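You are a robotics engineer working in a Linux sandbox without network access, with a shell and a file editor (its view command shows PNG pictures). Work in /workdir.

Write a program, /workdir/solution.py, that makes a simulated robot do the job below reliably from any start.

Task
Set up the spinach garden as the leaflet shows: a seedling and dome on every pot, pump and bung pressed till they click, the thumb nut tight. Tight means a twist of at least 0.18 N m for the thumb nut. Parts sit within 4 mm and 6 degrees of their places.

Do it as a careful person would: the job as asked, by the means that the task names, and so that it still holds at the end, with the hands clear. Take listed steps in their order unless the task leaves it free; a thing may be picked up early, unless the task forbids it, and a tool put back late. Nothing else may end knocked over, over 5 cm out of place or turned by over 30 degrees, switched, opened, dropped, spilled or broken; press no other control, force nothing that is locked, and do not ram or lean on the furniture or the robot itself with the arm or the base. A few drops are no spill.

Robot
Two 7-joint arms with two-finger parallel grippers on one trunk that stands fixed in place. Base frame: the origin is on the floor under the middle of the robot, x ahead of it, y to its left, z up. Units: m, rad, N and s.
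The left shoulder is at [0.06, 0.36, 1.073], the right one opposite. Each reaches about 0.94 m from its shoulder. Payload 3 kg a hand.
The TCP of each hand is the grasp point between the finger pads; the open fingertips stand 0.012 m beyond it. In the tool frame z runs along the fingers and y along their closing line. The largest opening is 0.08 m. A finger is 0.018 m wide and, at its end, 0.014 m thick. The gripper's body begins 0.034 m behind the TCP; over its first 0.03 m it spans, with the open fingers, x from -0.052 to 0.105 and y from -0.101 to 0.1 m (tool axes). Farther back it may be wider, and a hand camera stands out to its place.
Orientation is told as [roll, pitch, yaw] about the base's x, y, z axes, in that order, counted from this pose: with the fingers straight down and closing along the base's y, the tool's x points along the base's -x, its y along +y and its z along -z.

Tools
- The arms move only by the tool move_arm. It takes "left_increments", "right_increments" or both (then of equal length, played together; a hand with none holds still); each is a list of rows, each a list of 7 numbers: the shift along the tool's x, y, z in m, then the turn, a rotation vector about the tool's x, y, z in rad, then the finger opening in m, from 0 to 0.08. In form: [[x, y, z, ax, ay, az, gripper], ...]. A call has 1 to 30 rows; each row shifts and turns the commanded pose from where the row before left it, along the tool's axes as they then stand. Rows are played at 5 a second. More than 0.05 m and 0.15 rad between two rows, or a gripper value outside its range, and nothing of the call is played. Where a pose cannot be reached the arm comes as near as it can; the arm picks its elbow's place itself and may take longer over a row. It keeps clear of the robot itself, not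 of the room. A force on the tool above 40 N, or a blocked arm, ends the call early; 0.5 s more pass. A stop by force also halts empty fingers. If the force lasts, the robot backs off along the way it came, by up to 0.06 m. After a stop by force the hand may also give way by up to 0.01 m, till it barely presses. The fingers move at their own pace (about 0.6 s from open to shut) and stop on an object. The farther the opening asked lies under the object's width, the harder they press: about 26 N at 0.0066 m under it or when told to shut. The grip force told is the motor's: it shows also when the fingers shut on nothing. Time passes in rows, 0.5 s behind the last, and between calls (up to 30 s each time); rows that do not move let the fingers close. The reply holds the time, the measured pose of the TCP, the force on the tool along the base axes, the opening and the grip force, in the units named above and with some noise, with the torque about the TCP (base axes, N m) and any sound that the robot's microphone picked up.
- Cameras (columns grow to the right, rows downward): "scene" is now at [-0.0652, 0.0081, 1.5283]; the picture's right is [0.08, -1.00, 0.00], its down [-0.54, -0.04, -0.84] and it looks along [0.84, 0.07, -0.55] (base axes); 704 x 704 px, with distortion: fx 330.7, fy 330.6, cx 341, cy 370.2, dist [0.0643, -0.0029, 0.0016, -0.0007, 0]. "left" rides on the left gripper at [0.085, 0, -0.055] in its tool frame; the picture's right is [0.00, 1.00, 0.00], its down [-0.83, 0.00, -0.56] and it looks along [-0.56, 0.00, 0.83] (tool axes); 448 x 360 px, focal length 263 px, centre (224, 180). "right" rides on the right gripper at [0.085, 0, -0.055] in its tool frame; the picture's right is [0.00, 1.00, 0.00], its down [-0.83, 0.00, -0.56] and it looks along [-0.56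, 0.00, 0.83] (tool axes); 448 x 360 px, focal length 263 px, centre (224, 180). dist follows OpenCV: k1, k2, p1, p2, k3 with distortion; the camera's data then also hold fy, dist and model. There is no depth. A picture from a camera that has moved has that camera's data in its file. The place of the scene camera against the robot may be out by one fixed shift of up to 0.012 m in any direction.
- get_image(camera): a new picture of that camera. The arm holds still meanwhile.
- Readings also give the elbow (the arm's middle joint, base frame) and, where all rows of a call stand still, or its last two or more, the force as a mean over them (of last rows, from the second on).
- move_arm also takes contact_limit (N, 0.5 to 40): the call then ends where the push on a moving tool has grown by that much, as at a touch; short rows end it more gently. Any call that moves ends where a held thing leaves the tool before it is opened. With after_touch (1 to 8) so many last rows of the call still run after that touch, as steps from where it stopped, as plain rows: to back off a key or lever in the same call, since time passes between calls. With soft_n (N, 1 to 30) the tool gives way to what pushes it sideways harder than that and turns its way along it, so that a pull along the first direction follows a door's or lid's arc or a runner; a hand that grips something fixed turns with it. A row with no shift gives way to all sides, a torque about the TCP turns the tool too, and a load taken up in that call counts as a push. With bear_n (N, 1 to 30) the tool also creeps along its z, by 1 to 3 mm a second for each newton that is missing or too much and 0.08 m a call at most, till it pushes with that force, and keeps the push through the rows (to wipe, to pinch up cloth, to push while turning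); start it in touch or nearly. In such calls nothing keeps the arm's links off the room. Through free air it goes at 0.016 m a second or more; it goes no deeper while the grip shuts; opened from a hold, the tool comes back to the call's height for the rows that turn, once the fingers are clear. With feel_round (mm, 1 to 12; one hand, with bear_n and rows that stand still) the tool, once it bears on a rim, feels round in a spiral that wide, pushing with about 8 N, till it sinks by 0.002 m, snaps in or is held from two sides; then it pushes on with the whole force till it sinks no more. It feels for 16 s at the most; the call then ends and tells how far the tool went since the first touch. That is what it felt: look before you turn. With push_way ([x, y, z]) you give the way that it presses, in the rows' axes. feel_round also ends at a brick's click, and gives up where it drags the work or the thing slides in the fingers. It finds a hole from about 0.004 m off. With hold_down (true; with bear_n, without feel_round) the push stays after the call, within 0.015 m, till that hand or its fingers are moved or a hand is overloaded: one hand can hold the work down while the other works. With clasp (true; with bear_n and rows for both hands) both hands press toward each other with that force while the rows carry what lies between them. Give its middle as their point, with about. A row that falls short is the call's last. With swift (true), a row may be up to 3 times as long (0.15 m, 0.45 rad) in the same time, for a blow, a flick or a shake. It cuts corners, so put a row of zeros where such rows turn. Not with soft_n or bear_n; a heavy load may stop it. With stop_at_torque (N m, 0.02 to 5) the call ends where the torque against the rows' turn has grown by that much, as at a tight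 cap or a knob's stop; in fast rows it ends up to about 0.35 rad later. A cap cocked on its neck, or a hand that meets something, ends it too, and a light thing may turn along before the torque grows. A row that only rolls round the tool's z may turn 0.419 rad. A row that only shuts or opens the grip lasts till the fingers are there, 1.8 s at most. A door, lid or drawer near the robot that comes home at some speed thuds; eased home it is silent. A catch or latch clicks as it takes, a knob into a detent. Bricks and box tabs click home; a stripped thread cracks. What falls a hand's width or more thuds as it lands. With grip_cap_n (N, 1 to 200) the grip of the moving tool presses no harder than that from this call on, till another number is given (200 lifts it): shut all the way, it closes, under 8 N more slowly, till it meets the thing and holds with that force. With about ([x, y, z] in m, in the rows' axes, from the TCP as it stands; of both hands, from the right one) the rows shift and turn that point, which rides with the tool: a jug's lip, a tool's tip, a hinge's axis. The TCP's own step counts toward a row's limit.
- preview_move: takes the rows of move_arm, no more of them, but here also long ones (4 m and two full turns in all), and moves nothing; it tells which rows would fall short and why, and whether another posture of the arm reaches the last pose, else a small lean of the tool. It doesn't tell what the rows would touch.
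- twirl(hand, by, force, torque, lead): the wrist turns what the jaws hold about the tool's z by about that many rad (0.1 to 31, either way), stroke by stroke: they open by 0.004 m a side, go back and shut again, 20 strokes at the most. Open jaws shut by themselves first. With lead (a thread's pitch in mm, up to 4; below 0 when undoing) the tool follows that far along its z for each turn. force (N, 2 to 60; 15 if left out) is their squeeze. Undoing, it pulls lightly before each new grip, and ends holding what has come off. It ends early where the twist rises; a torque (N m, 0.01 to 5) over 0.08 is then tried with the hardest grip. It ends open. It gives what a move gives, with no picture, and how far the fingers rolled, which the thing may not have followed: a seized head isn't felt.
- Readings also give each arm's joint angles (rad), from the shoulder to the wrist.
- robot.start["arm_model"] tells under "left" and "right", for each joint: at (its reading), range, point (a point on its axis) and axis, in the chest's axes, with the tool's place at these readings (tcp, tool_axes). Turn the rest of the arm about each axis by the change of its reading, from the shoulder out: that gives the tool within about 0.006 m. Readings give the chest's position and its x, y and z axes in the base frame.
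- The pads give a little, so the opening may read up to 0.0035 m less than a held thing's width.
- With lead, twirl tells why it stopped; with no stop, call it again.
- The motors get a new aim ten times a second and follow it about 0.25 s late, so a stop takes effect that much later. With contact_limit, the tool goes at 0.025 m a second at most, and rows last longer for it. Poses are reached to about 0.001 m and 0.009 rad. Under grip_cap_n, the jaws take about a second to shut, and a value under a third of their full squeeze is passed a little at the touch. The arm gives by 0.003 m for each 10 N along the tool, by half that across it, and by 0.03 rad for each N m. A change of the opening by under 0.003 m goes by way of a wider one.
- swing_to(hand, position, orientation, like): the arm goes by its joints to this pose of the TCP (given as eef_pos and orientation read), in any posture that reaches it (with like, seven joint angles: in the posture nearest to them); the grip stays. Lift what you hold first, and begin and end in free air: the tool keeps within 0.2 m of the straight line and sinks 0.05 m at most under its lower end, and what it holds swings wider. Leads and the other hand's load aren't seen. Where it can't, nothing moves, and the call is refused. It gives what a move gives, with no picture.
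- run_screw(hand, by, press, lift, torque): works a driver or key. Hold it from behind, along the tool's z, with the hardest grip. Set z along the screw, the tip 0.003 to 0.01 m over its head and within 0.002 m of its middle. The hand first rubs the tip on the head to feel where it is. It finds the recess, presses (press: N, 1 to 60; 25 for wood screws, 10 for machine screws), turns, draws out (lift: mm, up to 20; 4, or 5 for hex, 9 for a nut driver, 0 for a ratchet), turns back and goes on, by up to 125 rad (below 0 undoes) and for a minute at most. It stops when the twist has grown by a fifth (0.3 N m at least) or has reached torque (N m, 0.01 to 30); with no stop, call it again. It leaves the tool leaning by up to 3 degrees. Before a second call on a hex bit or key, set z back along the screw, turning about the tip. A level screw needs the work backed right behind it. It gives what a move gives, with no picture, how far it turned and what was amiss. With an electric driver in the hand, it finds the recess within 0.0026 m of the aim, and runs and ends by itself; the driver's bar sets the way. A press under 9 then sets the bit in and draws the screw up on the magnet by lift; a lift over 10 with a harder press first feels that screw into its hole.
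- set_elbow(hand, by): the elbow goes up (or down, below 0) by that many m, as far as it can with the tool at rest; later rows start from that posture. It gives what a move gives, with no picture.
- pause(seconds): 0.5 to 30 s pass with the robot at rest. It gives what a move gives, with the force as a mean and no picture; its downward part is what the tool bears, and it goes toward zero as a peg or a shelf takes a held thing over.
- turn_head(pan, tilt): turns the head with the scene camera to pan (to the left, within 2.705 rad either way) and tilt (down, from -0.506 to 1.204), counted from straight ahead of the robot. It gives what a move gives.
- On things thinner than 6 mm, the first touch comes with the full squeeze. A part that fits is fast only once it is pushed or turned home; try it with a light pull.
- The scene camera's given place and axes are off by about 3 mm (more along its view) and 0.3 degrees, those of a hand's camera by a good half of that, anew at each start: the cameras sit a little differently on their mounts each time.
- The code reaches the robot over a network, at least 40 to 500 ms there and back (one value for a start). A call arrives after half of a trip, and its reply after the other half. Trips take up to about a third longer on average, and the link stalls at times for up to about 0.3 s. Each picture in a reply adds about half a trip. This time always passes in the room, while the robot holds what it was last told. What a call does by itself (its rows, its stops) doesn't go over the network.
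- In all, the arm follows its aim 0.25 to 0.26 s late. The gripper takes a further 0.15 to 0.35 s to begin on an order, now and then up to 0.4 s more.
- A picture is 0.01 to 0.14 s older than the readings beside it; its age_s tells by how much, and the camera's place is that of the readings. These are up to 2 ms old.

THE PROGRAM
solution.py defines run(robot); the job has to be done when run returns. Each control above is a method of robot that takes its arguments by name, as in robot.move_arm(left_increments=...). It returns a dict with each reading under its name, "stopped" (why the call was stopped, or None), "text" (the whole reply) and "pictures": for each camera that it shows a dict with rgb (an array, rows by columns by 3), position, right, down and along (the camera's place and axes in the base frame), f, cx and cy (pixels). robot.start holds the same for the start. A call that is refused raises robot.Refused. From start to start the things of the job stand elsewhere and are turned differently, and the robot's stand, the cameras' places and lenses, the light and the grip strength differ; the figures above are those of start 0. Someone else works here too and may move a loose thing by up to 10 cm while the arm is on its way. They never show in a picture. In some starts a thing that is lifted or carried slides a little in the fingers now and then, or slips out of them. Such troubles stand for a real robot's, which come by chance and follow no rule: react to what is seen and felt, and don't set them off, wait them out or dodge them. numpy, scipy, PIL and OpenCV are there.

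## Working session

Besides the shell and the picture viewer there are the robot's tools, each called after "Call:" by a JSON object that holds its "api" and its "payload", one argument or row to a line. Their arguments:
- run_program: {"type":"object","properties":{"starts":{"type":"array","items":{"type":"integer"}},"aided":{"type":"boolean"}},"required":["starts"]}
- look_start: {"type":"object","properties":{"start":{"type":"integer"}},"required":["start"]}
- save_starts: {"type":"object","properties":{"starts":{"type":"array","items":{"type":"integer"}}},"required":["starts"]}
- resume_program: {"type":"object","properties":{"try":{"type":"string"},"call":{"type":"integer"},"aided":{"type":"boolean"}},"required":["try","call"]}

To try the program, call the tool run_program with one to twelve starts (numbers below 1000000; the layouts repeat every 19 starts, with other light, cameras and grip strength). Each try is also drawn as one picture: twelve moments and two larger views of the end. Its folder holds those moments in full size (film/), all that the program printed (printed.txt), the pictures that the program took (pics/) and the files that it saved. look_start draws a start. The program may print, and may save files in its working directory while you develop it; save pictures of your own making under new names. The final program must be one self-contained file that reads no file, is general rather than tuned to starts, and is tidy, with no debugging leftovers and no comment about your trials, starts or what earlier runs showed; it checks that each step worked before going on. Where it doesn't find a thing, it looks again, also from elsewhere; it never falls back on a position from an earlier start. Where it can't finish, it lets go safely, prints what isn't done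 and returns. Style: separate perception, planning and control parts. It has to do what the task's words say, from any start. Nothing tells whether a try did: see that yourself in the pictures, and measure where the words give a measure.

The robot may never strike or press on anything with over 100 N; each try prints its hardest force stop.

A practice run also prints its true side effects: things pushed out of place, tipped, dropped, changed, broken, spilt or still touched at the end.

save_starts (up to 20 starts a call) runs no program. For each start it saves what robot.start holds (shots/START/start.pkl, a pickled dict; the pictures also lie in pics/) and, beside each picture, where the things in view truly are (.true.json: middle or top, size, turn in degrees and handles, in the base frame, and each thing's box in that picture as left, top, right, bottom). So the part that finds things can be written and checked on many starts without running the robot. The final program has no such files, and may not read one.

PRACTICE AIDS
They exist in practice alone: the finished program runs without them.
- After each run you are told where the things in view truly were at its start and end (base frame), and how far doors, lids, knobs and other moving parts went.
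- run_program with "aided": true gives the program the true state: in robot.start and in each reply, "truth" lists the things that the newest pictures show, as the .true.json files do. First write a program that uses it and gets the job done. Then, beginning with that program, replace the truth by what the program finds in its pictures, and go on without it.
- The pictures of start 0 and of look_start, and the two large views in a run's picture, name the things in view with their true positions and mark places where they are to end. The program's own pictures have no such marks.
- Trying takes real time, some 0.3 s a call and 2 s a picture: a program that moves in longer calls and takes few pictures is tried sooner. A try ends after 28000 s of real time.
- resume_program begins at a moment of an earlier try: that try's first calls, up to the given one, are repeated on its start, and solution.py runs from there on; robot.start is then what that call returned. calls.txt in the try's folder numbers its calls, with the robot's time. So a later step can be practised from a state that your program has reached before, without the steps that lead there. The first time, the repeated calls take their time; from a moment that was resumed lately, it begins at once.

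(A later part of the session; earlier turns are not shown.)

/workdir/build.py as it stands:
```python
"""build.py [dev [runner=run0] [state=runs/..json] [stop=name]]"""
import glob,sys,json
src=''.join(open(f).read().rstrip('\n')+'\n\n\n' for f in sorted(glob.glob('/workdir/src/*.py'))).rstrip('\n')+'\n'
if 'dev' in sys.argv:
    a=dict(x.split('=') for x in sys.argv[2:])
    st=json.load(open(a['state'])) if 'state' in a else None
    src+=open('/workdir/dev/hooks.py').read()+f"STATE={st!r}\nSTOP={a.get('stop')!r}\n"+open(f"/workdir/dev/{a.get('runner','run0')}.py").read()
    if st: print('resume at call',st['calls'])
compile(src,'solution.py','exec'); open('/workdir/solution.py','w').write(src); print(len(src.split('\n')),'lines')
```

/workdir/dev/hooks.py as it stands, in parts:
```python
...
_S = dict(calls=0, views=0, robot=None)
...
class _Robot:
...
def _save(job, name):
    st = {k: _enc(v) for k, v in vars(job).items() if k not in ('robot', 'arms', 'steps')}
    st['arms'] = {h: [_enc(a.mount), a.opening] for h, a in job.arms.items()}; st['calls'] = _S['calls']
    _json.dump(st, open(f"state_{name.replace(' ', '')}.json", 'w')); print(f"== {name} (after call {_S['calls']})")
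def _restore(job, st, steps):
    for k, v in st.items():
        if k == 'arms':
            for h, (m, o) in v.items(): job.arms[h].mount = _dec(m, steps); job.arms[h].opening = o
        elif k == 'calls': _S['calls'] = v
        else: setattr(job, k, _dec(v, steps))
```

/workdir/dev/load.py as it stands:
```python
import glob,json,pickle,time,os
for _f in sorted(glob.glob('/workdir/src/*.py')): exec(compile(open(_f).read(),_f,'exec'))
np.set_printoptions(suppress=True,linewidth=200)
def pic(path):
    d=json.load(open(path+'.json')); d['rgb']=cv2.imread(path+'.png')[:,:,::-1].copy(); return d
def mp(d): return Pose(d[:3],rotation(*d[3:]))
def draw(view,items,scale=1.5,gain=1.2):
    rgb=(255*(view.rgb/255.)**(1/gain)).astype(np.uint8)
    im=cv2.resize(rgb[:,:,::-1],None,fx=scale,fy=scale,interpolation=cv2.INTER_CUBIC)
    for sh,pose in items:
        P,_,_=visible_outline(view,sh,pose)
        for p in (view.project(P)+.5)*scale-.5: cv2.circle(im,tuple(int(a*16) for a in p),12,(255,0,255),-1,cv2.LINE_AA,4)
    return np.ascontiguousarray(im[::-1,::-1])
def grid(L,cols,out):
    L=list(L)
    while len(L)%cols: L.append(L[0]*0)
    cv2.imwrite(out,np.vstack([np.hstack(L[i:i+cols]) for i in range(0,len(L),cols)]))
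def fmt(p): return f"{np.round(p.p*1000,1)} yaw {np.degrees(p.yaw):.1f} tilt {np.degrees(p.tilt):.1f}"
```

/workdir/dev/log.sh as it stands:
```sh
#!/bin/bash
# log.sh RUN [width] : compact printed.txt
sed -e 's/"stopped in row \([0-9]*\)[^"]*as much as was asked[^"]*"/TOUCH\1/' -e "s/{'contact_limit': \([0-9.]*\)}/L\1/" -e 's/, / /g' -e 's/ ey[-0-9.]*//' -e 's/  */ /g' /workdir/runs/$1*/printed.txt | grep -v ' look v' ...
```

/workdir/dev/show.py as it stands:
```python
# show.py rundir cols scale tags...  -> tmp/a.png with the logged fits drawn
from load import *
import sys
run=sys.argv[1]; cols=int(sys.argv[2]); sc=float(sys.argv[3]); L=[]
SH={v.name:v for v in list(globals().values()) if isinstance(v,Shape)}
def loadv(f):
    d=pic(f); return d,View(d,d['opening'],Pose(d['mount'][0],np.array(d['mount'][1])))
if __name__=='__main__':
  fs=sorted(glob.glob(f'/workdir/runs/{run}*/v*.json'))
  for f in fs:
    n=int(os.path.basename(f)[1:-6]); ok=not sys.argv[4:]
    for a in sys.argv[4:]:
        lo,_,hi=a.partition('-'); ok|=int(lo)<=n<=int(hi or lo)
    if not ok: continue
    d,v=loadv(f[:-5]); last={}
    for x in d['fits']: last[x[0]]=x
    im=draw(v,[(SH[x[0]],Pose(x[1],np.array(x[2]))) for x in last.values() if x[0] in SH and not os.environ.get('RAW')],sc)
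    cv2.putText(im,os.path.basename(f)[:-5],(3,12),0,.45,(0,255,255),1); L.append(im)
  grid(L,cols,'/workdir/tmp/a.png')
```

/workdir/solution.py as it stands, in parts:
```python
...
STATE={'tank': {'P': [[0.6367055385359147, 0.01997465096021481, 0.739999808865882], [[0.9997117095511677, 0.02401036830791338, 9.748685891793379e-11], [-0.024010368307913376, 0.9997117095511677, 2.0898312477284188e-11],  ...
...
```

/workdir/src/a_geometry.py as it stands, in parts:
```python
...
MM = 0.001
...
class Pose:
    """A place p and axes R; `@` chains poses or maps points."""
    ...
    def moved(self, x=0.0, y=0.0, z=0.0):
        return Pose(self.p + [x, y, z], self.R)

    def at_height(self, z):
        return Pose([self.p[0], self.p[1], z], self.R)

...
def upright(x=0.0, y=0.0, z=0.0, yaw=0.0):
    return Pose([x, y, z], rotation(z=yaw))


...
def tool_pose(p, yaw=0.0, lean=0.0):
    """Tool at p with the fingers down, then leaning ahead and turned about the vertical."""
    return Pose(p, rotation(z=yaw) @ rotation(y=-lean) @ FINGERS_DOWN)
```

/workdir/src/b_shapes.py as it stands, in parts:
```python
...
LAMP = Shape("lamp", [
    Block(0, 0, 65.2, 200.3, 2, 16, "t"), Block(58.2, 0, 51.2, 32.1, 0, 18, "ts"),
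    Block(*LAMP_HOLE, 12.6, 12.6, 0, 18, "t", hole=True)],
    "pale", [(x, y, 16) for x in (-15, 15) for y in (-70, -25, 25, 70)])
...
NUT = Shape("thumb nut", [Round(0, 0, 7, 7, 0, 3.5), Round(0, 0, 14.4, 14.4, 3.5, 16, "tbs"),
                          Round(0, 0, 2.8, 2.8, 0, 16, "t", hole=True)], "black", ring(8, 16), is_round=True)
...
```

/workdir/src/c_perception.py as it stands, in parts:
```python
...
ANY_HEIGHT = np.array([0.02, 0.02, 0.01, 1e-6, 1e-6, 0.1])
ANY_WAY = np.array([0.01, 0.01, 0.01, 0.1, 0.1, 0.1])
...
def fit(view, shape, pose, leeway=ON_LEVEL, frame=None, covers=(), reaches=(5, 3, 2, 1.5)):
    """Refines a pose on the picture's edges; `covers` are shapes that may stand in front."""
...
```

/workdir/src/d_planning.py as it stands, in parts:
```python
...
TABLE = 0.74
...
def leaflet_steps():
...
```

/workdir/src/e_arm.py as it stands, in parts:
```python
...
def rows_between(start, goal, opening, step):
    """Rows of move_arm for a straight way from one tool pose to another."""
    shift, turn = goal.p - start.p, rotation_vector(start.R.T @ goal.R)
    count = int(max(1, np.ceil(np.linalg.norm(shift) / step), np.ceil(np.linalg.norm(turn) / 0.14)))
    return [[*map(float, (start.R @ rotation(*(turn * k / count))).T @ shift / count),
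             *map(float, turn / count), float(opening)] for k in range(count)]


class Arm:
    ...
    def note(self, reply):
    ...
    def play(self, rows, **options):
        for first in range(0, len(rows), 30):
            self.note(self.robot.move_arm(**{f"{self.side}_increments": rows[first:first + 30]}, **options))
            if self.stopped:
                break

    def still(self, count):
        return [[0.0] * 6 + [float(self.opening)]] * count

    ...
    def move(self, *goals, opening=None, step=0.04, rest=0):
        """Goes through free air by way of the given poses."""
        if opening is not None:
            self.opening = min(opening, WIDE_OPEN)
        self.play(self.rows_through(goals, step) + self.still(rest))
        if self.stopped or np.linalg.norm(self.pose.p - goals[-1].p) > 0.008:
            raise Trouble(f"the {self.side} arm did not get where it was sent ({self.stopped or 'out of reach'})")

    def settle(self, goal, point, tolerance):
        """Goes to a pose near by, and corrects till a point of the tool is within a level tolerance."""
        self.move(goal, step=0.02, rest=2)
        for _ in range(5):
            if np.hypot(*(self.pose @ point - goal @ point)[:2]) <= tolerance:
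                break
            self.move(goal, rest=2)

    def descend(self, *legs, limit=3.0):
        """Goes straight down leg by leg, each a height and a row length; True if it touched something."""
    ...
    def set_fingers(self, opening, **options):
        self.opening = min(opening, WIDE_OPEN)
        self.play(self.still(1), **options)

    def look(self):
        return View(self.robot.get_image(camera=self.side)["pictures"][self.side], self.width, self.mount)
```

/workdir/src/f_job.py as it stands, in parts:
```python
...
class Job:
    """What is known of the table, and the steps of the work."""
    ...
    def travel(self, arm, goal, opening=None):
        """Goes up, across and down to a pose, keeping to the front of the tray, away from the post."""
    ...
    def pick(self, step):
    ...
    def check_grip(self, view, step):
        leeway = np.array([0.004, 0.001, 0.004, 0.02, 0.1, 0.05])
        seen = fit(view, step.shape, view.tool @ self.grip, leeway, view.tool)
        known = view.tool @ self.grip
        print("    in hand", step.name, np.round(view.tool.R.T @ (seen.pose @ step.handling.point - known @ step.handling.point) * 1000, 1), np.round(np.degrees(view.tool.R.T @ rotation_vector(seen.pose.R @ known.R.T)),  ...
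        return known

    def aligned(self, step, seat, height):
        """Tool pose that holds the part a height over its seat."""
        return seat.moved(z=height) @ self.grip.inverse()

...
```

View /workdir/tmp/a.png

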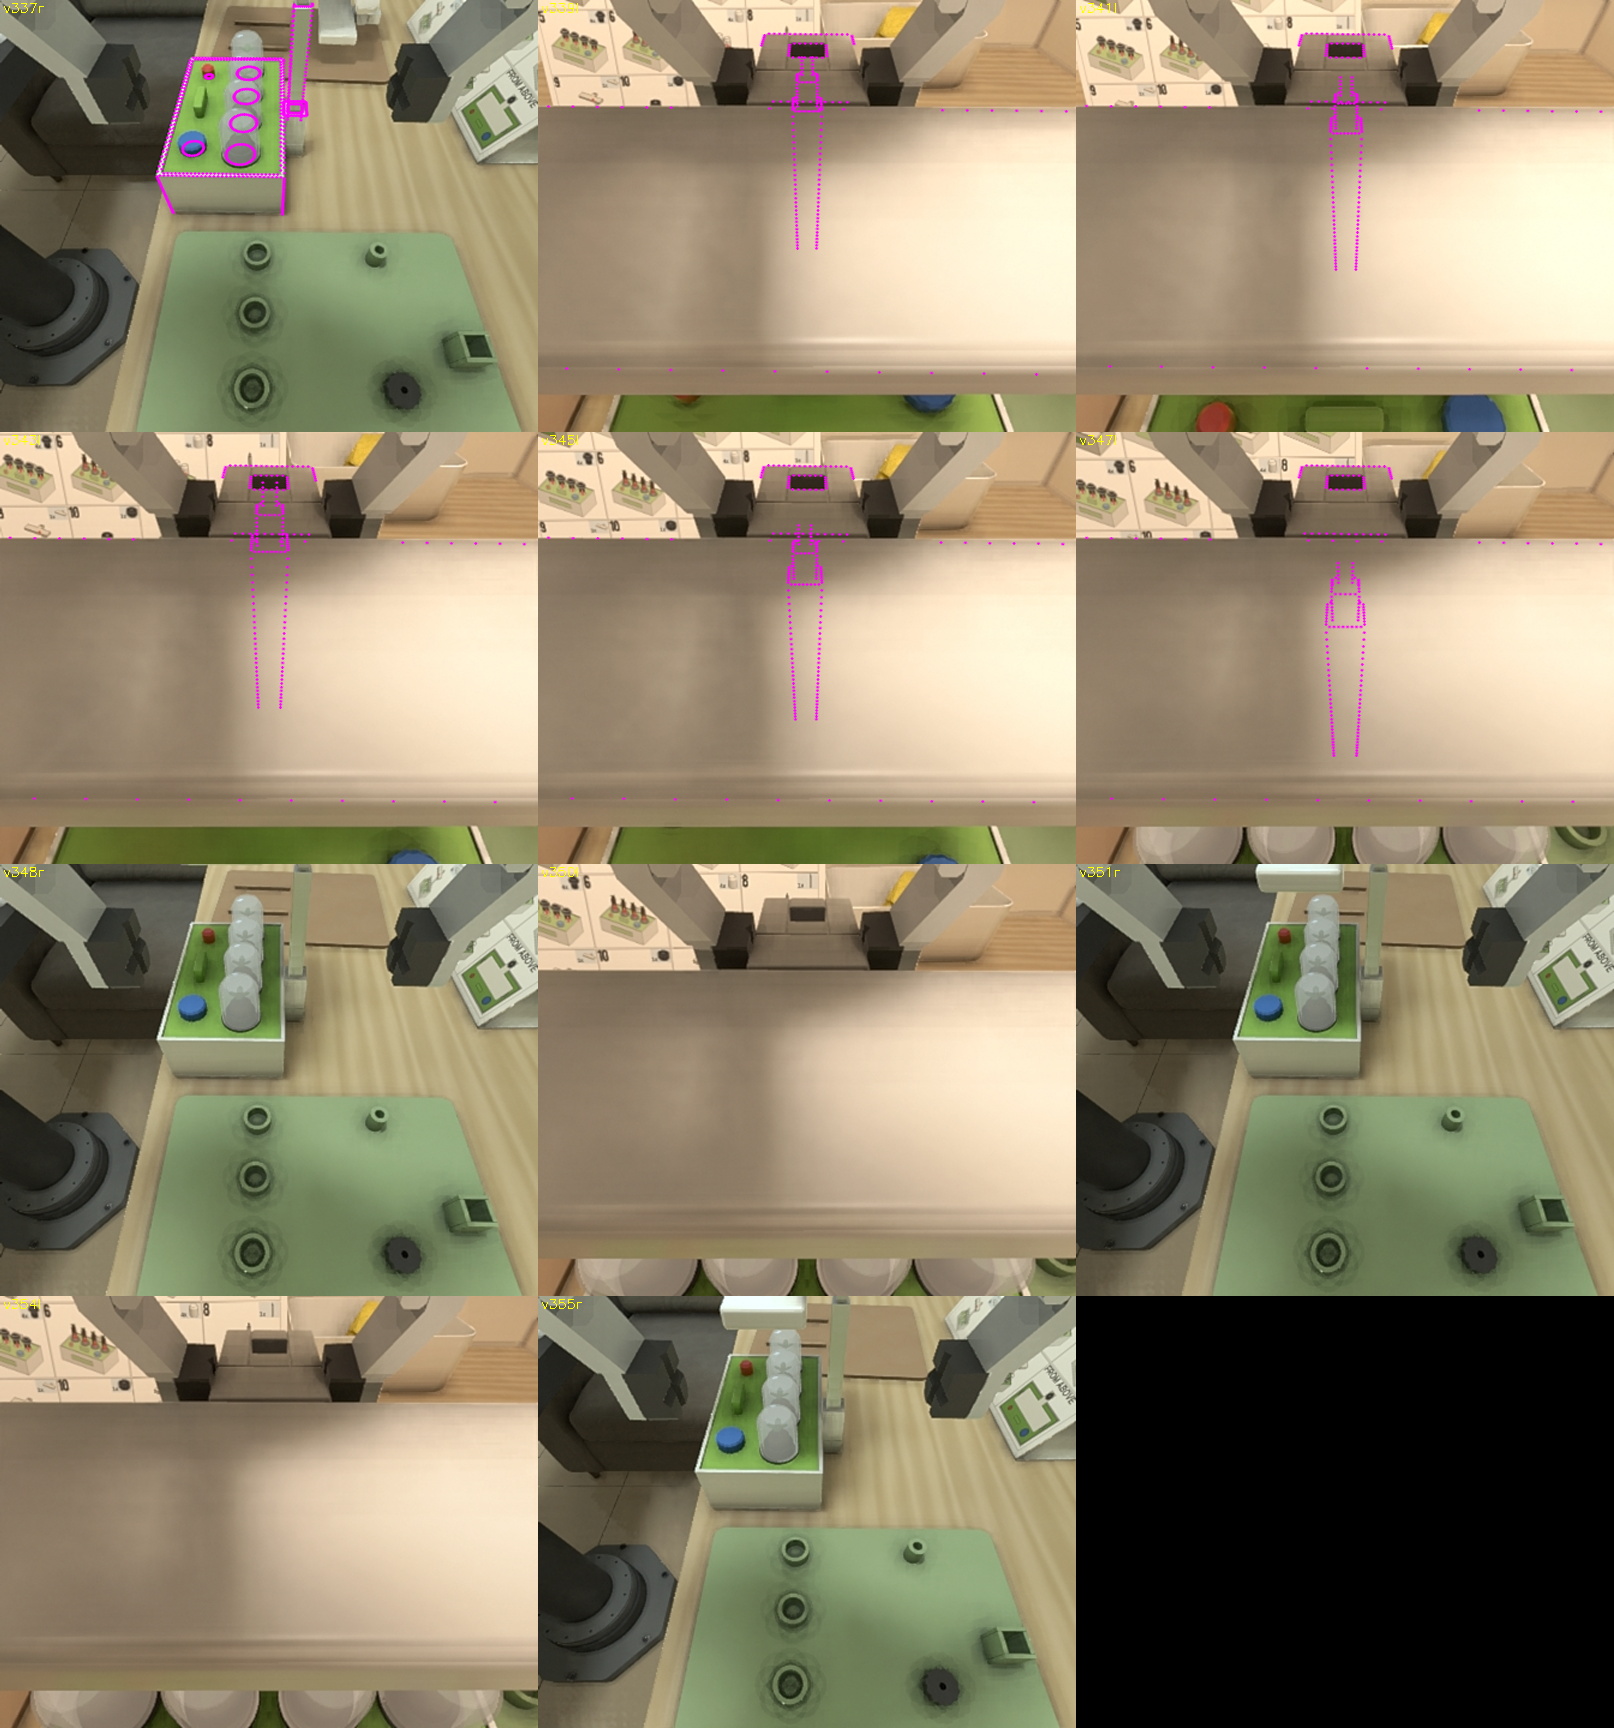

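```bash
cd /workdir
cat > dev/run3.py <<'E'
def run(robot):
    job = Job(_Robot(robot)); steps = leaflet_steps()
    import io,contextlib
    try:
        _restore(job, STATE, steps)
        L,R=job.arms['left'],job.arms['right']
        step=steps[-2]; seat=job.tank@step.seat
        g=job.aligned(step,seat,0); floor=g.p[2]
        print('target',g.p*1000)
        aim=L.pose
        def go(p,st,**o):
            nonlocal aim
            with contextlib.redirect_stdout(io.StringIO()): L.play(rows_between(aim,p,0,st),**o)
            aim=p.at_height(L.pose.p[2]) if L.stopped else p
        for dx,dy in [(x,0) for x in (-3,-2.5,-2,-1.5,-1,-.5,0,.5)]+[(-1.3,y) for y in (-2,-1.5,-1,-.5,.5,1,1.5,2)]:
            go(aim.at_height(floor+.021),.002)
            go(g.moved(dx*MM,dy*MM,.021),.002); a=(L.pose.p-g.p)*1000
            go(g.moved(dx*MM,dy*MM,.0175),.001,contact_limit=3); b=(L.pose.p-g.p)*1000
            go(g.moved(dx*MM,dy*MM,.012),.001,contact_limit=3); c=(L.pose.p-g.p)*1000
            print(dx,dy,np.round(a,1),np.round(b,1),np.round(c,1),bool(L.stopped),L.force)
    except Exception: print(_tb.format_exc())
E
python3 build.py dev runner=run3 state=runs/015_start0/state_x.json
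```

```text
resume at call 351
970 lines
```

Call:
{"api": "resume_program", "payload": {
  "try": "015_start0",
  "call": 351
}}

```text
start 0: the program ran to its end; ended at 741 s after 64 calls; force stops 0; side effects: gd lamp is still touched; picture: runs/016_start0/film.png
truly, at the start (base frame, m): garden tank middle [0.835, 0.024, 0.778], turned -96.0 degrees; planting deck middle [0.667, 0.342, 0.77], turned -95.0 degrees; net pot middle [0.609, -0.169, 0.77], turned -91.0 degrees; spinach seedling middle [0.676, -0.17, 0.781], turned -91.0 degrees; seedling dome middle [0.744, -0.171, 0.773], turned -91.0 degrees; net pot middle [0.608, -0.236, 0.77], turned -91.0 degrees; spinach seedling middle [0.675, -0.238, 0.781], turned -91.0 degrees; seedling dome middle [0.743, -0.239, 0.773], turned -91.0 degrees; net pot middle [0.606, -0.304, 0.77], turned -91.0 degrees; spinach seedling middle [0.673, -0.306, 0.781], turned -91.0 degrees; seedling dome middle [0.741, -0.307, 0.773], turned -91.0 degrees; net pot middle [0.605, -0.372, 0.77], turned -91.0 degrees; spinach seedling middle [0.672, -0.374, 0.781], turned -91.0 degrees; seedling dome middle [0.74, -0.375, 0.773], turned -91.0 degrees; level stick middle [0.812, -0.172, 0.781], turned -91.0 degrees; lamp post middle [0.877, -0.275, 0.85], turned -91.0 degrees
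truly, at the end (base frame, m): garden tank middle [0.653, 0.02, 0.778], turned -91.0 degrees; planting deck middle [0.638, 0.02, 0.82], turned -91.0 degrees; net pot middle [0.656, -0.064, 0.804], turned -92.0 degrees; spinach seedling middle [0.657, -0.063, 0.819], turned -91.0 degrees; seedling dome middle [0.658, -0.008, 0.842], turned -91.0 degrees; net pot middle [0.657, -0.008, 0.804], turned -92.0 degrees; spinach seedling middle [0.657, -0.008, 0.819], turned -92.0 degrees; seedling dome middle [0.659, 0.047, 0.842], turned -92.0 degrees; net pot middle [0.659, 0.048, 0.804], turned -91.0 degrees; spinach seedling middle [0.658, 0.048, 0.819], turned -91.0 degrees; seedling dome middle [0.657, -0.064, 0.842], turned -91.0 degrees; net pot middle [0.66, 0.104, 0.804], turned -92.0 degrees; spinach seedling middle [0.66, 0.104, 0.819], turned -91.0 degrees; seedling dome middle [0.66, 0.105, 0.842], turned -92.0 degrees; level stick middle [0.602, 0.096, 0.797], turned -87.0 degrees; lamp post middle [0.725, 0.018, 0.868], turned -91.0 degrees
target [704.06381181  17.73259556 958.0023122 ]
-3 0 [-2.9  0.6 21.1] [-2.7  0.6 17.8] [-2.1  0.5 17. ] True [-0.2  0.   0.3]
-2.5 0 [-2.   0.4 20.6] [-1.6  0.4 17.2] [-1.2  0.2 11.5] False [ 0.9 -0.1 -1.6]
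-2 0 [-1.8  0.5 20. ] [-1.3  0.4 16.6] [-1.   0.4 11.8] False [-0.5  0.2 -0.8]
-1.5 0 [-0.4  0.4 20.7] [-0.1  0.2 17. ] [ 0.2  0.2 11.4] False [-0.3  0.7 -0.4]
-1 0 [ 0.8  0.5 20.4] [ 1.3  0.3 17.2] [ 1.3  0.1 17.2] True [ 0.3  1.1 -0.1]
-0.5 0 [ 1.   0.3 20.7] [ 1.5  0.2 17.5] [ 2.  -0.1 17.2] True [-0.1  0.3 -0.1]
0 0 [ 2.1  0.1 20.3] [ 2.3 -0.  17.1] [ 2.6 -0.2 17.1] True [ 0.2 -0.6  0.7]
0.5 0 [ 2.1 -0.  20.5] [ 2.4  0.1 17.2] [ 2.9 -0.2 17. ] True [-0.3  0.2  0.6]
-1.3 -2 [ 0.8 -1.6 21.5] [ 1.2 -1.8 17.1] [ 2.  -2.1 17.2] True [-1.3  0.5 -0.1]
-1.3 -1.5 [ 1.2 -0.8 21. ] [ 1.3 -1.  17.3] [ 1.7 -1.3 17.3] True [-1.3 -0.1  0.2]
-1.3 -1 [ 1.8 -1.1 20.3] [ 1.5 -1.6 17.2] [ 1.9 -1.5 17.2] True [0.1 0.9 0.4]
-1.3 -0.5 [ 2.3 -0.2 21.1] [ 1.9 -0.3 17.2] [ 2.3 -0.5 17.2] True [0.6 0.3 0.6]
-1.3 0.5 [ 2.2  0.7 21.2] [ 2.2  0.6 16.9] [ 2.2  0.7 16.9] True [0.2 0.1 0.5]
-1.3 1 [ 2.1  1.  21.4] [ 2.2  0.9 18.4] [ 2.3  0.9 17.1] True [ 0.  -0.1  1.2]
-1.3 1.5 [ 2.4  1.4 21. ] [ 2.6  1.3 17.2] [ 2.9  1.3 17.1] True [-0.7 -0.3 -0.1]
-1.3 2 [ 2.4  1.8 21.1] [ 2.6  1.7 17.5] [ 3.1  1.5 17.2] True [-0.3  0.3  0.7]
```

```bash
cd /workdir
cat > dev/run4.py <<'E'
def run(robot):
    job = Job(_Robot(robot)); steps = leaflet_steps()
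    try:
        _restore(job, STATE, steps)
        L,R=job.arms['left'],job.arms['right']
        step=steps[-2]; seat=job.tank@step.seat
        g=job.aligned(step,seat,0).moved(-.001); floor=g.p[2]
        L.move(g.moved(z=.019),rest=2)
        L.descend((floor-.005,.001)); print('gap',(L.pose.p[2]-floor)*1000)
        L.look()
        L.set_fingers(.05); L.look()
        L.move(L.pose.moved(z=.05),step=.01)
        v=L.look(); piv=job.tank@upright(.087,0,.2194)
        fit(v,LAMP,seat,ANY_WAY,piv)
        job.travel(L, tool_pose((job.deck.p[0] - 0.05, job.deck.p[1], TABLE + 0.25)))
        job.fitted.append((step,step.seat))
        step=steps[-1]
        job.pick(step)
        ns=job.tank@step.seat
        job.travel(R,job.aligned(step,ns,.045))
        v=R.look(); held=job.check_grip(v,step)
        lamp=fit(v,LAMP,seat,np.array([.005,.005,.0003,.05,.05,.05]),piv,covers=[(NUT,held)]).pose
        hole=lamp@(.068,0,.018); print('hole',hole*1000,ns.p*1000)
        ns=Pose((hole[0],hole[1],ns.p[2]),ns.R)
        R.move(job.aligned(step,ns,.03),rest=2); R.look()
        R.settle(job.aligned(step,ns,.015),job.grip.p,.0004); R.look()
        _save(job,'x')
        floor=job.aligned(step,ns,0).p[2]; print('floor',floor)
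        R.descend((floor-.002,.001)); print('gap',(R.pose.p[2]-floor)*1000)
        R.look()
        for k in range(2):
            r=job.robot.twirl(hand='right',by=6.28,lead=1.0,force=15,torque=0.05); R.note(r); print(r['text']); R.look()
    except Exception: print(_tb.format_exc())
E
python3 build.py dev runner=run4 state=runs/015_start0/state_x.json
```

```text
resume at call 351
982 lines
```

Call:
{"api": "resume_program", "payload": {
  "try": "015_start0",
  "call": 351,
  "aided": true
}}

```text
start 0: the program ran to its end; ended at 831 s after 32 calls; force stops 0; side effects: none; picture: runs/017_start0/film.png
truly, at the start (base frame, m): garden tank middle [0.835, 0.024, 0.778], turned -96.0 degrees; planting deck middle [0.667, 0.342, 0.77], turned -95.0 degrees; net pot middle [0.609, -0.169, 0.77], turned -91.0 degrees; spinach seedling middle [0.676, -0.17, 0.781], turned -91.0 degrees; seedling dome middle [0.744, -0.171, 0.773], turned -91.0 degrees; net pot middle [0.608, -0.236, 0.77], turned -91.0 degrees; spinach seedling middle [0.675, -0.238, 0.781], turned -91.0 degrees; seedling dome middle [0.743, -0.239, 0.773], turned -91.0 degrees; net pot middle [0.606, -0.304, 0.77], turned -91.0 degrees; spinach seedling middle [0.673, -0.306, 0.781], turned -91.0 degrees; seedling dome middle [0.741, -0.307, 0.773], turned -91.0 degrees; net pot middle [0.605, -0.372, 0.77], turned -91.0 degrees; spinach seedling middle [0.672, -0.374, 0.781], turned -91.0 degrees; seedling dome middle [0.74, -0.375, 0.773], turned -91.0 degrees; level stick middle [0.812, -0.172, 0.781], turned -91.0 degrees; lamp post middle [0.877, -0.275, 0.85], turned -91.0 degrees
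truly, at the end (base frame, m): garden tank middle [0.653, 0.02, 0.778], turned -91.0 degrees; planting deck middle [0.638, 0.02, 0.82], turned -91.0 degrees; net pot middle [0.656, -0.064, 0.804], turned -92.0 degrees; spinach seedling middle [0.657, -0.063, 0.819], turned -91.0 degrees; seedling dome middle [0.658, -0.008, 0.842], turned -91.0 degrees; net pot middle [0.657, -0.008, 0.804], turned -92.0 degrees; spinach seedling middle [0.657, -0.008, 0.819], turned -92.0 degrees; seedling dome middle [0.659, 0.047, 0.842], turned -92.0 degrees; net pot middle [0.659, 0.048, 0.804], turned -91.0 degrees; spinach seedling middle [0.659, 0.048, 0.819], turned -91.0 degrees; seedling dome middle [0.657, -0.064, 0.842], turned -91.0 degrees; net pot middle [0.66, 0.104, 0.804], turned -92.0 degrees; spinach seedling middle [0.66, 0.104, 0.819], turned -91.0 degrees; seedling dome middle [0.66, 0.105, 0.842], turned -92.0 degrees; level stick middle [0.602, 0.096, 0.797], turned -87.0 degrees; lamp post middle [0.723, 0.018, 0.868], turned -91.0 degrees
d; the commanded pose now lies on the row's line, as far along as the tool got"]
gap 5.4001541892977345
  #379 look v379r tool-reading [-0.27 -0.22 -0.35] [-0.4  0.6 -0.6]
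  #380 t760.6 r twirl {'by': 6.28, 'lead': 1.0, 'force': 15, 'torque': 0.05} p[722.5, 17.0, 982.5] o[0.003, 0.002, 0.033] F[-0.18, 0.25, -0.22] M[0.01, 0.02, -0.03] w45.7/0.0 ey-0.22 ['fingers rolled: 5.201', 'strokes: 9']
time: 760.6
left_eef_pos: [0.617, 0.3434, 0.9905]
left_orientation: [0.005, -0.005, -0.005]
left_wrist_force: [0.1, 0.7, -0.1]
left_mean force: [0.09, -0.07, 0.09]
left_moment: [0.03, -0.02, 0.0]
left_gripper_width: 0.0497
left_gripper_force: 0.0
left_joint angles: [0.119, 0.119, -0.089, 2.142, 0.007, 0.876, 0.021]
left_elbow: [0.1801, 0.3523, 1.3769]
right_eef_pos: [0.7225, 0.017, 0.9825]
right_orientation: [0.003, 0.002, 0.033]
right_wrist_force: [0.1, 0.1, -0.4]
right_mean force: [-0.18, 0.25, -0.22]
right_moment: [0.01, 0.02, -0.03]
right_gripper_width: 0.0457
right_gripper_force: 0.0
right_joint angles: [0.492, 0.799, 0.04, 1.098, -0.026, 1.244, 0.496]
right_elbow: [0.3084, -0.2249, 1.2339]
chest position: [-0.0002, 0.0, 1.0732]
chest axes: [[1.0, 0.0, 0.0], [0.0, 1.0, 0.0], [0.0, 0.0, 1.0]]
head pan, tilt: [0.082, 0.578]
fingers rolled: 5.201
strokes: 9
  #381 look v381r tool-reading [-0.2  -0.22 -0.64] [ 0.7  0.8 -1.5]
  #382 t830.6 r twirl {'by': 6.28, 'lead': 1.0, 'force': 15, 'torque': 0.05} p[722.9, 16.1, 981.8] o[0.014, -0.005, -3.105] F[-0.19, 0.19, -0.05] M[0.01, 0.02, 0.01] w45.3/0.0 ey-0.26 ['fingers rolled: 6.283', 'strokes: 9']
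time: 830.6
left_eef_pos: [0.617, 0.3434, 0.9905]
left_orientation: [0.005, -0.005, -0.005]
left_wrist_force: [0.9, 0.3, 0.4]
left_mean force: [0.02, -0.09, 0.06]
left_moment: [0.03, -0.01, -0.02]
left_gripper_width: 0.0497
left_gripper_force: 0.0
left_joint angles: [0.119, 0.119, -0.089, 2.142, 0.007, 0.876, 0.021]
left_elbow: [0.1801, 0.3523, 1.3769]
right_eef_pos: [0.7229, 0.0161, 0.9818]
right_orientation: [0.014, -0.005, -3.105]
right_wrist_force: [-0.2, -0.7, 0.8]
right_mean force: [-0.19, 0.19, -0.05]
right_moment: [0.01, 0.02, 0.01]
right_gripper_width: 0.0453
right_gripper_force: 0.0
right_joint angles: [0.22, 0.873, 0.513, 1.065, -0.41, 1.307, -2.494]
right_elbow: [0.3328, -0.259, 1.22]
chest position: [-0.0002, 0.0, 1.0732]
chest axes: [[1.0, 0.0, 0.0], [0.0, 1.0, 0.0], [0.0, 0.0, 1.0]]
head pan, tilt: [0.082, 0.578]
fingers rolled: 6.283
strokes: 9
  #383 look v383r tool-reading [ 0.01 -0.04 -0.23] [ 0.1  1.6 -0.6]
```

```bash
cd /workdir && dev/log.sh 017 330 | cut -c1-330 | grep -v '^right_\|^left_\|^chest\|^head' | head -60; cd dev; python3 show.py 017 3 1.2
```

```text
 #352 t648.1 l 3 p[703.4 17.3 977.3] o[0.0 -0.148 -0.023] F[-0.49 -0.35 -1.26] M[-0.01 -0.03 0.03] w31.9/26.0 
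 #353 t653.6 l 25 L3.0 p[704.6 18.0 957.7] o[-0.002 -0.148 -0.023] F[0.3 0.9 1.1] M[-0.03 -0.07 0.02] w31.9/26.6 [TOUCH23]
gap -0.3023121993244171
 #355 t655.6 l 1 p[704.6 18.0 957.7] o[-0.002 -0.148 -0.023] F[-0.21 0.29 0.27] M[-0.01 -0.03 0.01] w49.7/0.0 
 #357 t658.1 l 6 p[704.1 17.9 1007.8] o[-0.002 -0.148 -0.023] F[0.8 0.6 0.0] M[0.0 0.02 -0.02] w49.7/0.0 
 fit lamp: [659.7 18.9 935.3] y-1.1 t4.7 d[ 2.8 0. -6.1] m0.56 v0.63
 #359 t662.2 l 13 p[617.2 343.3 990.5] o[0.006 -0.007 -0.007] F[0.33 -0.02 -0.36] M[0.04 -0.02 0.0] w49.7/0.0 
 #360 t667.6 r 21 p[809.1 -308.0 824.3] o[0.002 0.0 -0.019] F[0.14 -0.18 -0.34] M[0.01 -0.01 0.01] w43.0/0.2 
 search r6 0.1s thumb nut: [ 808.8 -307.7 748. ] y-1.0 t0.0 d[0.6 0.6 0. ] m0.73 v1.00
 #362 t670.1 r 5 p[808.3 -307.9 780.5] o[0.002 0.0 -0.019] F[0.13 -0.13 -0.2] M[-0.01 0.01 0.03] w43.0/0.0 
 #363 t671.7 r 4 L3.0 p[808.4 -307.8 764.9] o[0.002 0.0 -0.019] F[0.5 0.1 -0.6] M[-0.01 -0.01 -0.02] w43.0/0.0 
 #364 t674.1 r 1 p[808.5 -307.7 765.1] o[0.002 0.0 -0.019] F[-0.1 0.06 0.08] M[0.02 -0.01 0.01] w29.3/26.1 
 fit thumb nut: [ 808.6 -307.7 748.6] y-1.2 t0.0 d[0. 0.1 0.9] m0.65 v0.62
 in hand thumb nut [ 0.1 0.1 -0.9] [-0. -0.4 -0. ]
 #366 t676.5 r 5 p[807.1 -308.1 804.8] o[0.002 0.0 -0.019] F[0.4 -0.7 -0.2] M[-0.01 0.03 0.01] w29.3/26.0 
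 #367 t681.0 r 18 p[723.8 18.0 1020.6] o[0.0 0.0 -0.021] F[-0.03 0.27 -0.13] M[-0.01 -0.02 -0.04] w29.3/26.3 
 fit thumb nut: [ 725.4 17.9 1002.7] y-1.2 t0.0 d[ 1.5 -0.1 -0.1] m0.73 v0.62
 in hand thumb nut [-1.5 -0.1 0.1] [ 0. -0.1 0. ]
 fit lamp: [653.9 19.3 939.6] y-1.4 t2.0 d[-3. 0.4 -1.8] m0.58 v0.65
hole [721.44279877 18.19385518 959.19829816] [724.91137039 17.20117716 959.39980772]
 #369 t683.0 r 3 p[722.0 18.4 1006.6] o[0.0 0.0 -0.03] F[0.17 -0.08 -0.58] M[-0.01 0.01 0.02] w29.3/26.0 
 #371 t684.9 r 3 p[720.4 17.5 991.5] o[0.0 0.0 -0.021] F[-0.17 -0.14 -0.55] M[0.02 -0.01 -0.04] w29.3/26.0 
 #372 t686.4 r 3 p[721.2 18.7 991.6] o[0.0 0.0 -0.03] F[0.43 -0.2 0.08] M[0.03 0.01 0.01] w29.3/26.4 
 #373 t687.8 r 3 p[721.5 17.6 991.4] o[0.0 0.0 -0.021] F[0.16 0.1 -0.43] M[-0.01 -0.01 0.0] w29.3/26.1 
 #374 t689.3 r 3 p[721.5 18.6 991.1] o[0.0 0.0 -0.03] F[-0.11 -0.22 -0.35] M[-0.04 0.01 0.0] w29.3/26.1 
 #375 t690.8 r 3 p[720.2 18.5 992.3] o[0.0 0.0 -0.021] F[-0.21 -0.02 0.09] M[-0.01 0.0 0.0] w29.3/26.0 
 #376 t692.2 r 3 p[721.4 17.8 991.3] o[0.0 0.0 -0.03] F[-0.23 0.13 -0.59] M[-0.03 0.0 0.0] w29.3/25.4 
== x (after call 377)
floor 0.9764998458107023
 #378 t695.7 r 17 L3.0 p[721.4 18.1 981.9] o[0.0 0.0 -0.03] F[-0.5 0.3 0.6] M[0.06 -0.01 -0.02] w29.3/26.0 [TOUCH10]
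gap 5.4001541892977345
 #380 t760.6 r twirl {'by': 6.28 'lead': 1.0 'force': 15 'torque': 0.05} p[722.5 17.0 982.5] o[0.003 0.002 0.033] F[-0.18 0.25 -0.22] M[0.01 0.02 -0.03] w45.7/0.0 ['fingers rolled: 5.201' 'strokes: 9']
time: 760.6
fingers rolled: 5.201
strokes: 9
 #382 t830.6 r twirl {'by': 6.28 'lead': 1.0 'force': 15 'torque': 0.05} p[722.9 16.1 981.8] o[0.014 -0.005 -3.105] F[-0.19 0.19 -0.05] M[0.01 0.02 0.01] w45.3/0.0 ['fingers rolled: 6.283' 'strokes: 9']
time: 830.6
fingers rolled: 6.283
strokes: 9
```

View /workdir/tmp/a.png

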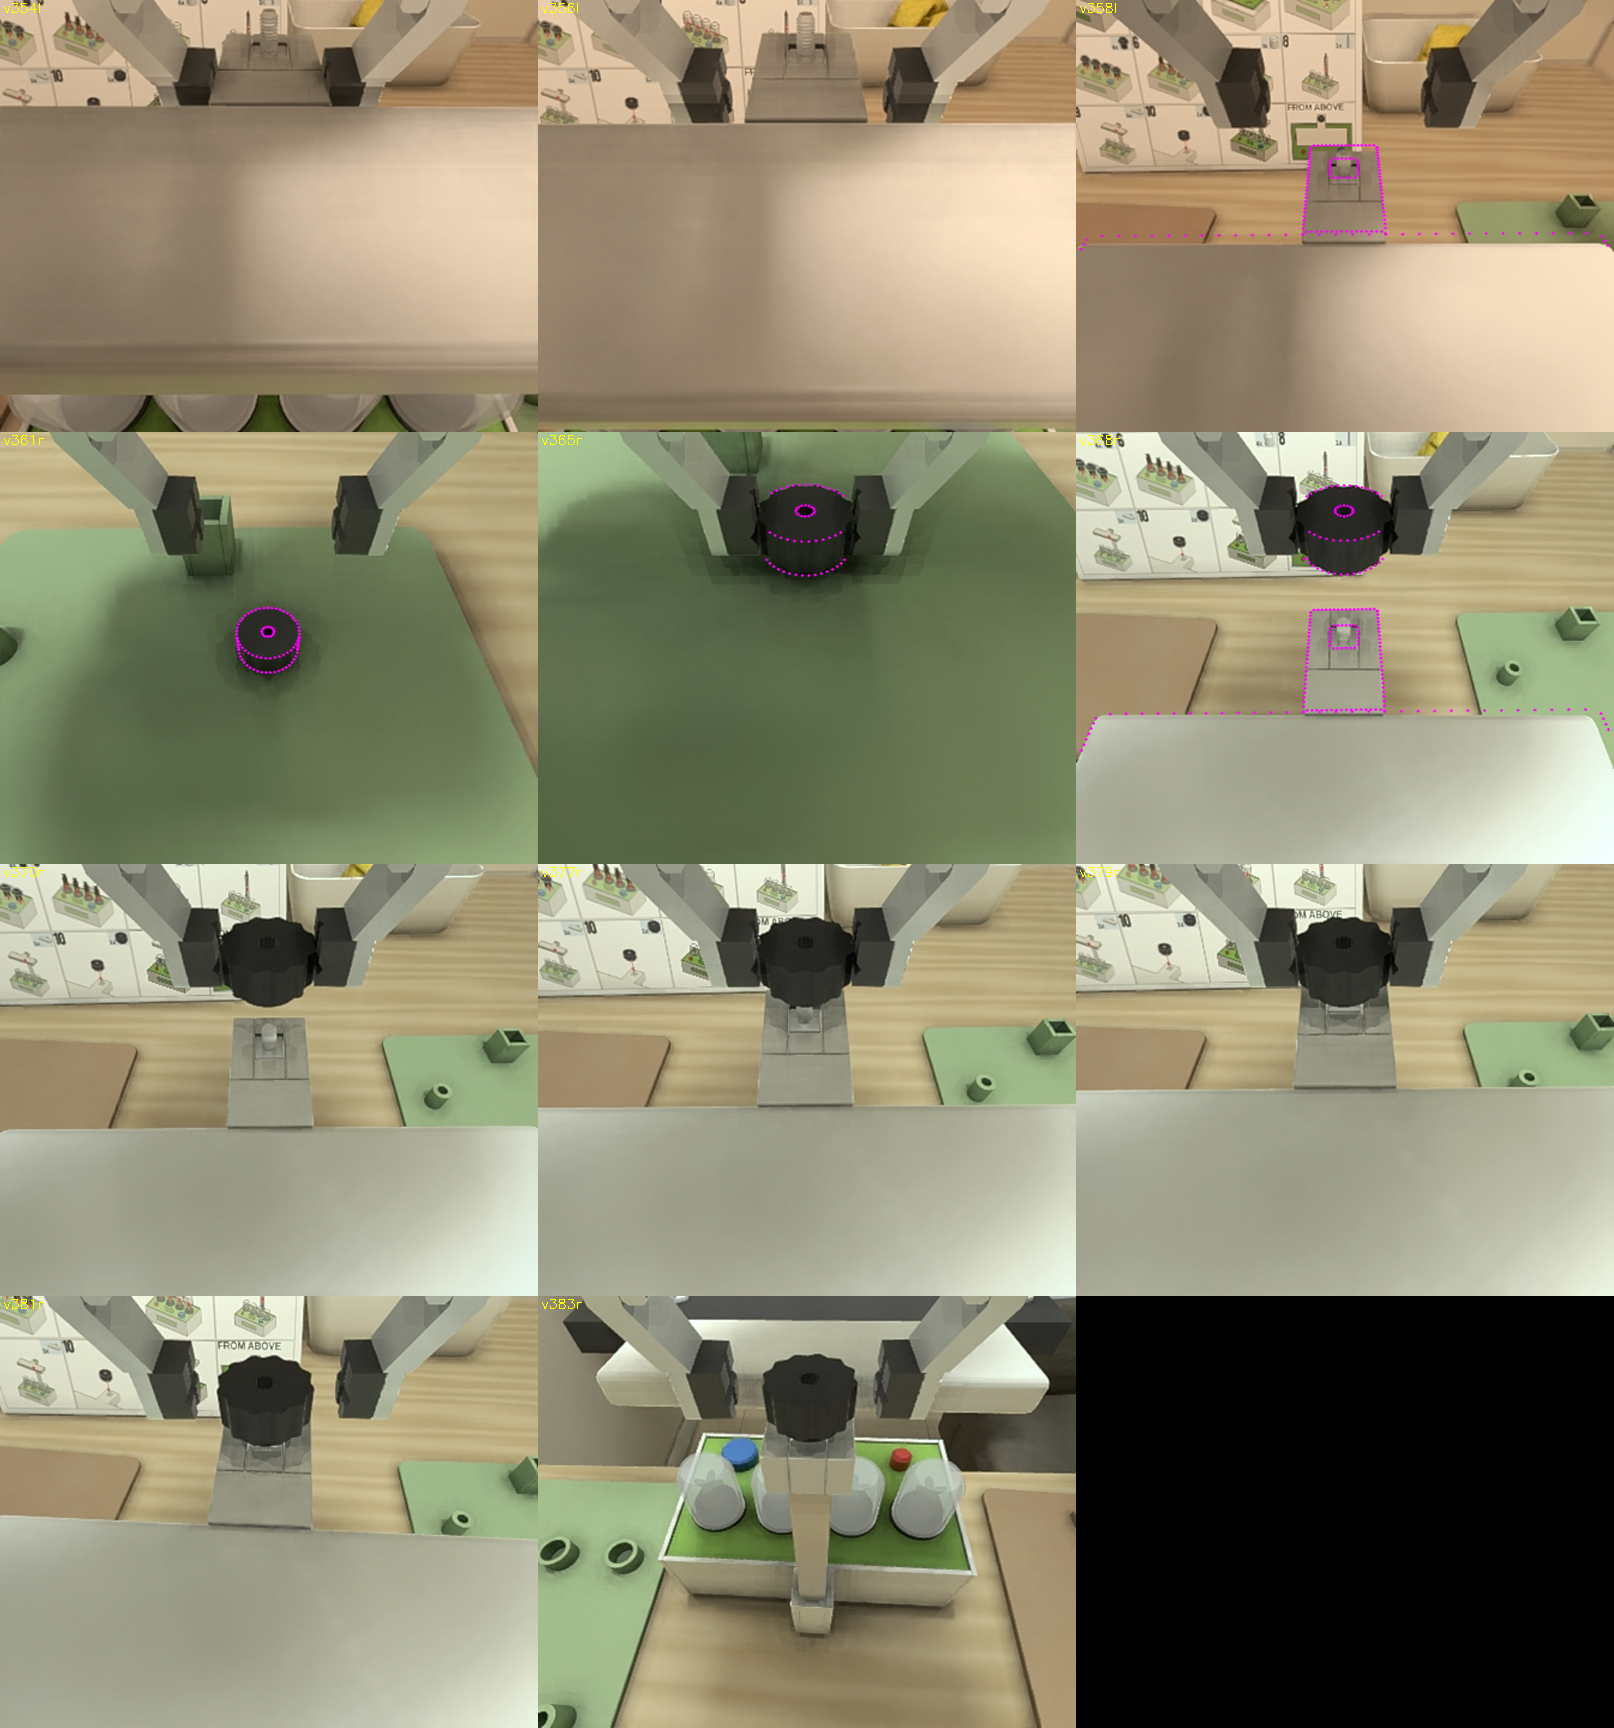

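```bash
cd /workdir
cat > dev/run5.py <<'E'
def run(robot):
    job = Job(_Robot(robot)); steps = leaflet_steps()
    import io,contextlib
    try:
        _restore(job, STATE, steps); _S['calls']=379
        print([ (j['range']) for j in robot.start.get('arm_model',{}).get('right',{}).get('joints',[])] if 0 else '')
        L,R=job.arms['left'],job.arms['right']
        c=np.array([.7228,.0175,R.pose.p[2]])
        def roll(a,step=.4,**o):
            n=int(np.ceil(abs(a)/step)); R.play([[0,0,0,0,0,a/n,R.opening]]*n+R.still(2),**o)
        def nutz():
            v=R.look(); s=fit(v,NUT,upright(c[0],c[1],R.pose.p[2]-.018),ANY_HEIGHT); 
        roll(1.8,stop_at_torque=.1); nutz()
        for k in range(14):
            with contextlib.redirect_stdout(io.StringIO()):
                R.set_fingers(.044); roll(-3.6); R.move(tool_pose(c,1.8),rest=2); R.set_fingers(0)
            roll(3.6,step=.3,stop_at_torque=.1)
            if R.stopped: break
            nutz()
            c[2]-=.0005
        nutz(); _save(job,'y')
        for k in range(14): roll(.05,step=.025)
        nutz()
    except Exception: print(_tb.format_exc())
E
python3 build.py dev runner=run5 state=runs/017_start0/state_x.json
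```

```text
resume at call 377
973 lines
```

Call:
{"api": "resume_program", "payload": {
  "try": "017_start0",
  "call": 379,
  "aided": true
}}

```text
start 0: the program ran to its end; ended at 855 s after 83 calls; force stops 0; side effects: gd nut is still touched; picture: runs/018_start0/film.png
truly, at the start (base frame, m): garden tank middle [0.835, 0.024, 0.778], turned -96.0 degrees; planting deck middle [0.667, 0.342, 0.77], turned -95.0 degrees; net pot middle [0.609, -0.169, 0.77], turned -91.0 degrees; spinach seedling middle [0.676, -0.17, 0.781], turned -91.0 degrees; seedling dome middle [0.744, -0.171, 0.773], turned -91.0 degrees; net pot middle [0.608, -0.236, 0.77], turned -91.0 degrees; spinach seedling middle [0.675, -0.238, 0.781], turned -91.0 degrees; seedling dome middle [0.743, -0.239, 0.773], turned -91.0 degrees; net pot middle [0.606, -0.304, 0.77], turned -91.0 degrees; spinach seedling middle [0.673, -0.306, 0.781], turned -91.0 degrees; seedling dome middle [0.741, -0.307, 0.773], turned -91.0 degrees; net pot middle [0.605, -0.372, 0.77], turned -91.0 degrees; spinach seedling middle [0.672, -0.374, 0.781], turned -91.0 degrees; seedling dome middle [0.74, -0.375, 0.773], turned -91.0 degrees; level stick middle [0.812, -0.172, 0.781], turned -91.0 degrees; lamp post middle [0.877, -0.275, 0.85], turned -91.0 degrees
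truly, at the end (base frame, m): garden tank middle [0.652, 0.02, 0.778], turned -92.0 degrees; planting deck middle [0.637, 0.02, 0.82], turned -92.0 degrees; net pot middle [0.655, -0.064, 0.804], turned -92.0 degrees; spinach seedling middle [0.656, -0.064, 0.819], turned -91.0 degrees; seedling dome middle [0.657, -0.008, 0.842], turned -92.0 degrees; net pot middle [0.657, -0.009, 0.804], turned -92.0 degrees; spinach seedling middle [0.656, -0.008, 0.819], turned -92.0 degrees; seedling dome middle [0.659, 0.047, 0.842], turned -92.0 degrees; net pot middle [0.658, 0.047, 0.804], turned -92.0 degrees; spinach seedling middle [0.658, 0.048, 0.819], turned -92.0 degrees; seedling dome middle [0.656, -0.065, 0.842], turned -91.0 degrees; net pot middle [0.66, 0.103, 0.804], turned -92.0 degrees; spinach seedling middle [0.66, 0.104, 0.819], turned -92.0 degrees; seedling dome middle [0.659, 0.104, 0.842], turned -92.0 degrees; level stick middle [0.601, 0.096, 0.797], turned -88.0 degrees; lamp post middle [0.724, 0.017, 0.868], turned -95.0 degrees
441 look v441r tool-reading [-0.36  0.14 -0.26] [ 0.7  1.2 -0.8]
    fit thumb nut: [723.1  16.4 959.3] y0.0 t0.0 d[ 0.3 -1.1 -0.7] m0.70 v0.62
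  #446 t830.6 r 14 {'stop_at_torque': 0.1} p[723.3, 16.6, 977.0] o[0.0, -0.002, 1.639] F[1.0, -0.9, 1.1] M[-0.09, -0.08, -0.13] w28.4/26.4 ey-0.18 ['stopped in row 2 (right hand): the torque grew by the amount asked; the commanded pose is now the measured one']
  #447 look v447r tool-reading [ 0.1   0.22 -0.44] [-0.1  1.3 -2. ]
    fit thumb nut: [723.2  18.6 958.8] y0.0 t0.0 d[ 0.4  1.1 -0.2] m0.69 v0.59
== y (after call 447)
  #448 t832.8 r 4  p[722.9, 16.8, 977.0] o[-0.002, -0.005, 1.595] F[-0.49, -0.73, 0.27] M[-0.12, -0.03, 0.05] w28.6/25.6 ey-0.19 
  #449 t834.4 r 4  p[723.2, 16.9, 977.0] o[0.0, -0.004, 1.552] F[2.31, -0.98, -0.11] M[-0.08, -0.04, 0.17] w28.6/26.2 ey-0.18 
  #450 t836.1 r 4  p[722.9, 16.7, 977.0] o[-0.002, -0.005, 1.503] F[2.79, -0.49, 0.07] M[-0.02, -0.01, 0.21] w28.6/26.2 ey-0.19 
  #451 t837.7 r 4  p[723.5, 16.4, 976.9] o[0.002, -0.007, 1.451] F[2.13, -0.99, 0.1] M[0.05, 0.06, 0.2] w28.6/25.5 ey-0.19 
  #452 t839.4 r 4  p[723.2, 16.4, 976.9] o[0.002, -0.007, 1.403] F[2.39, -1.55, -0.08] M[0.03, -0.04, 0.26] w28.6/25.7 ey-0.19 
  #453 t841.0 r 4  p[723.1, 16.5, 976.9] o[0.002, -0.007, 1.356] F[2.83, -1.38, -0.07] M[-0.02, 0.0, 0.28] w28.6/26.2 ey-0.19 
  #454 t842.7 r 4  p[723.6, 16.7, 976.9] o[0.003, -0.005, 1.306] F[1.6, -1.87, 0.21] M[0.01, 0.06, 0.31] w28.6/26.3 ey-0.18 
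  #455 t844.3 r 4  p[723.1, 16.7, 976.9] o[0.002, -0.007, 1.26] F[2.85, -1.85, -0.1] M[0.0, -0.04, 0.35] w28.6/26.4 ey-0.18 
  #456 t846.0 r 4  p[723.0, 16.6, 976.9] o[0.0, -0.009, 1.208] F[3.26, -1.15, -0.27] M[-0.02, -0.03, 0.36] w28.6/26.1 ey-0.18 
  #457 t847.6 r 4  p[723.1, 16.7, 976.9] o[0.004, -0.003, 1.156] F[1.92, -2.81, 0.11] M[-0.03, 0.0, 0.43] w28.6/26.1 ey-0.18 
  #458 t849.2 r 4  p[722.8, 16.8, 976.9] o[0.002, -0.005, 1.11] F[3.31, -1.23, -0.11] M[-0.04, -0.02, 0.43] w28.7/26.2 ey-0.18 
  #459 t850.9 r 4  p[722.9, 16.8, 976.9] o[0.002, -0.004, 1.054] F[3.38, -0.5, -0.25] M[-0.02, -0.15, 0.31] w29.1/26.2 ey-0.18 
  #460 t852.6 r 4  p[722.9, 17.1, 976.9] o[0.0, -0.003, 1.009] F[3.43, -0.38, 0.25] M[-0.03, -0.04, 0.33] w28.8/25.7 ey-0.18 
  #461 t854.2 r 4  p[723.3, 17.3, 976.9] o[0.004, -0.002, 0.953] F[2.08, -0.12, -0.4] M[0.01, -0.01, 0.27] w28.9/25.8 ey-0.18 
  #462 look v462r tool-reading [ 0.22  0.1  -0.47] [-0.9  1.6 -1.3]
    fit thumb nut: [723.8  17.7 958.6] y-0.0 t0.0 d[ 1.   0.2 -0.3] m0.72 v0.62
```

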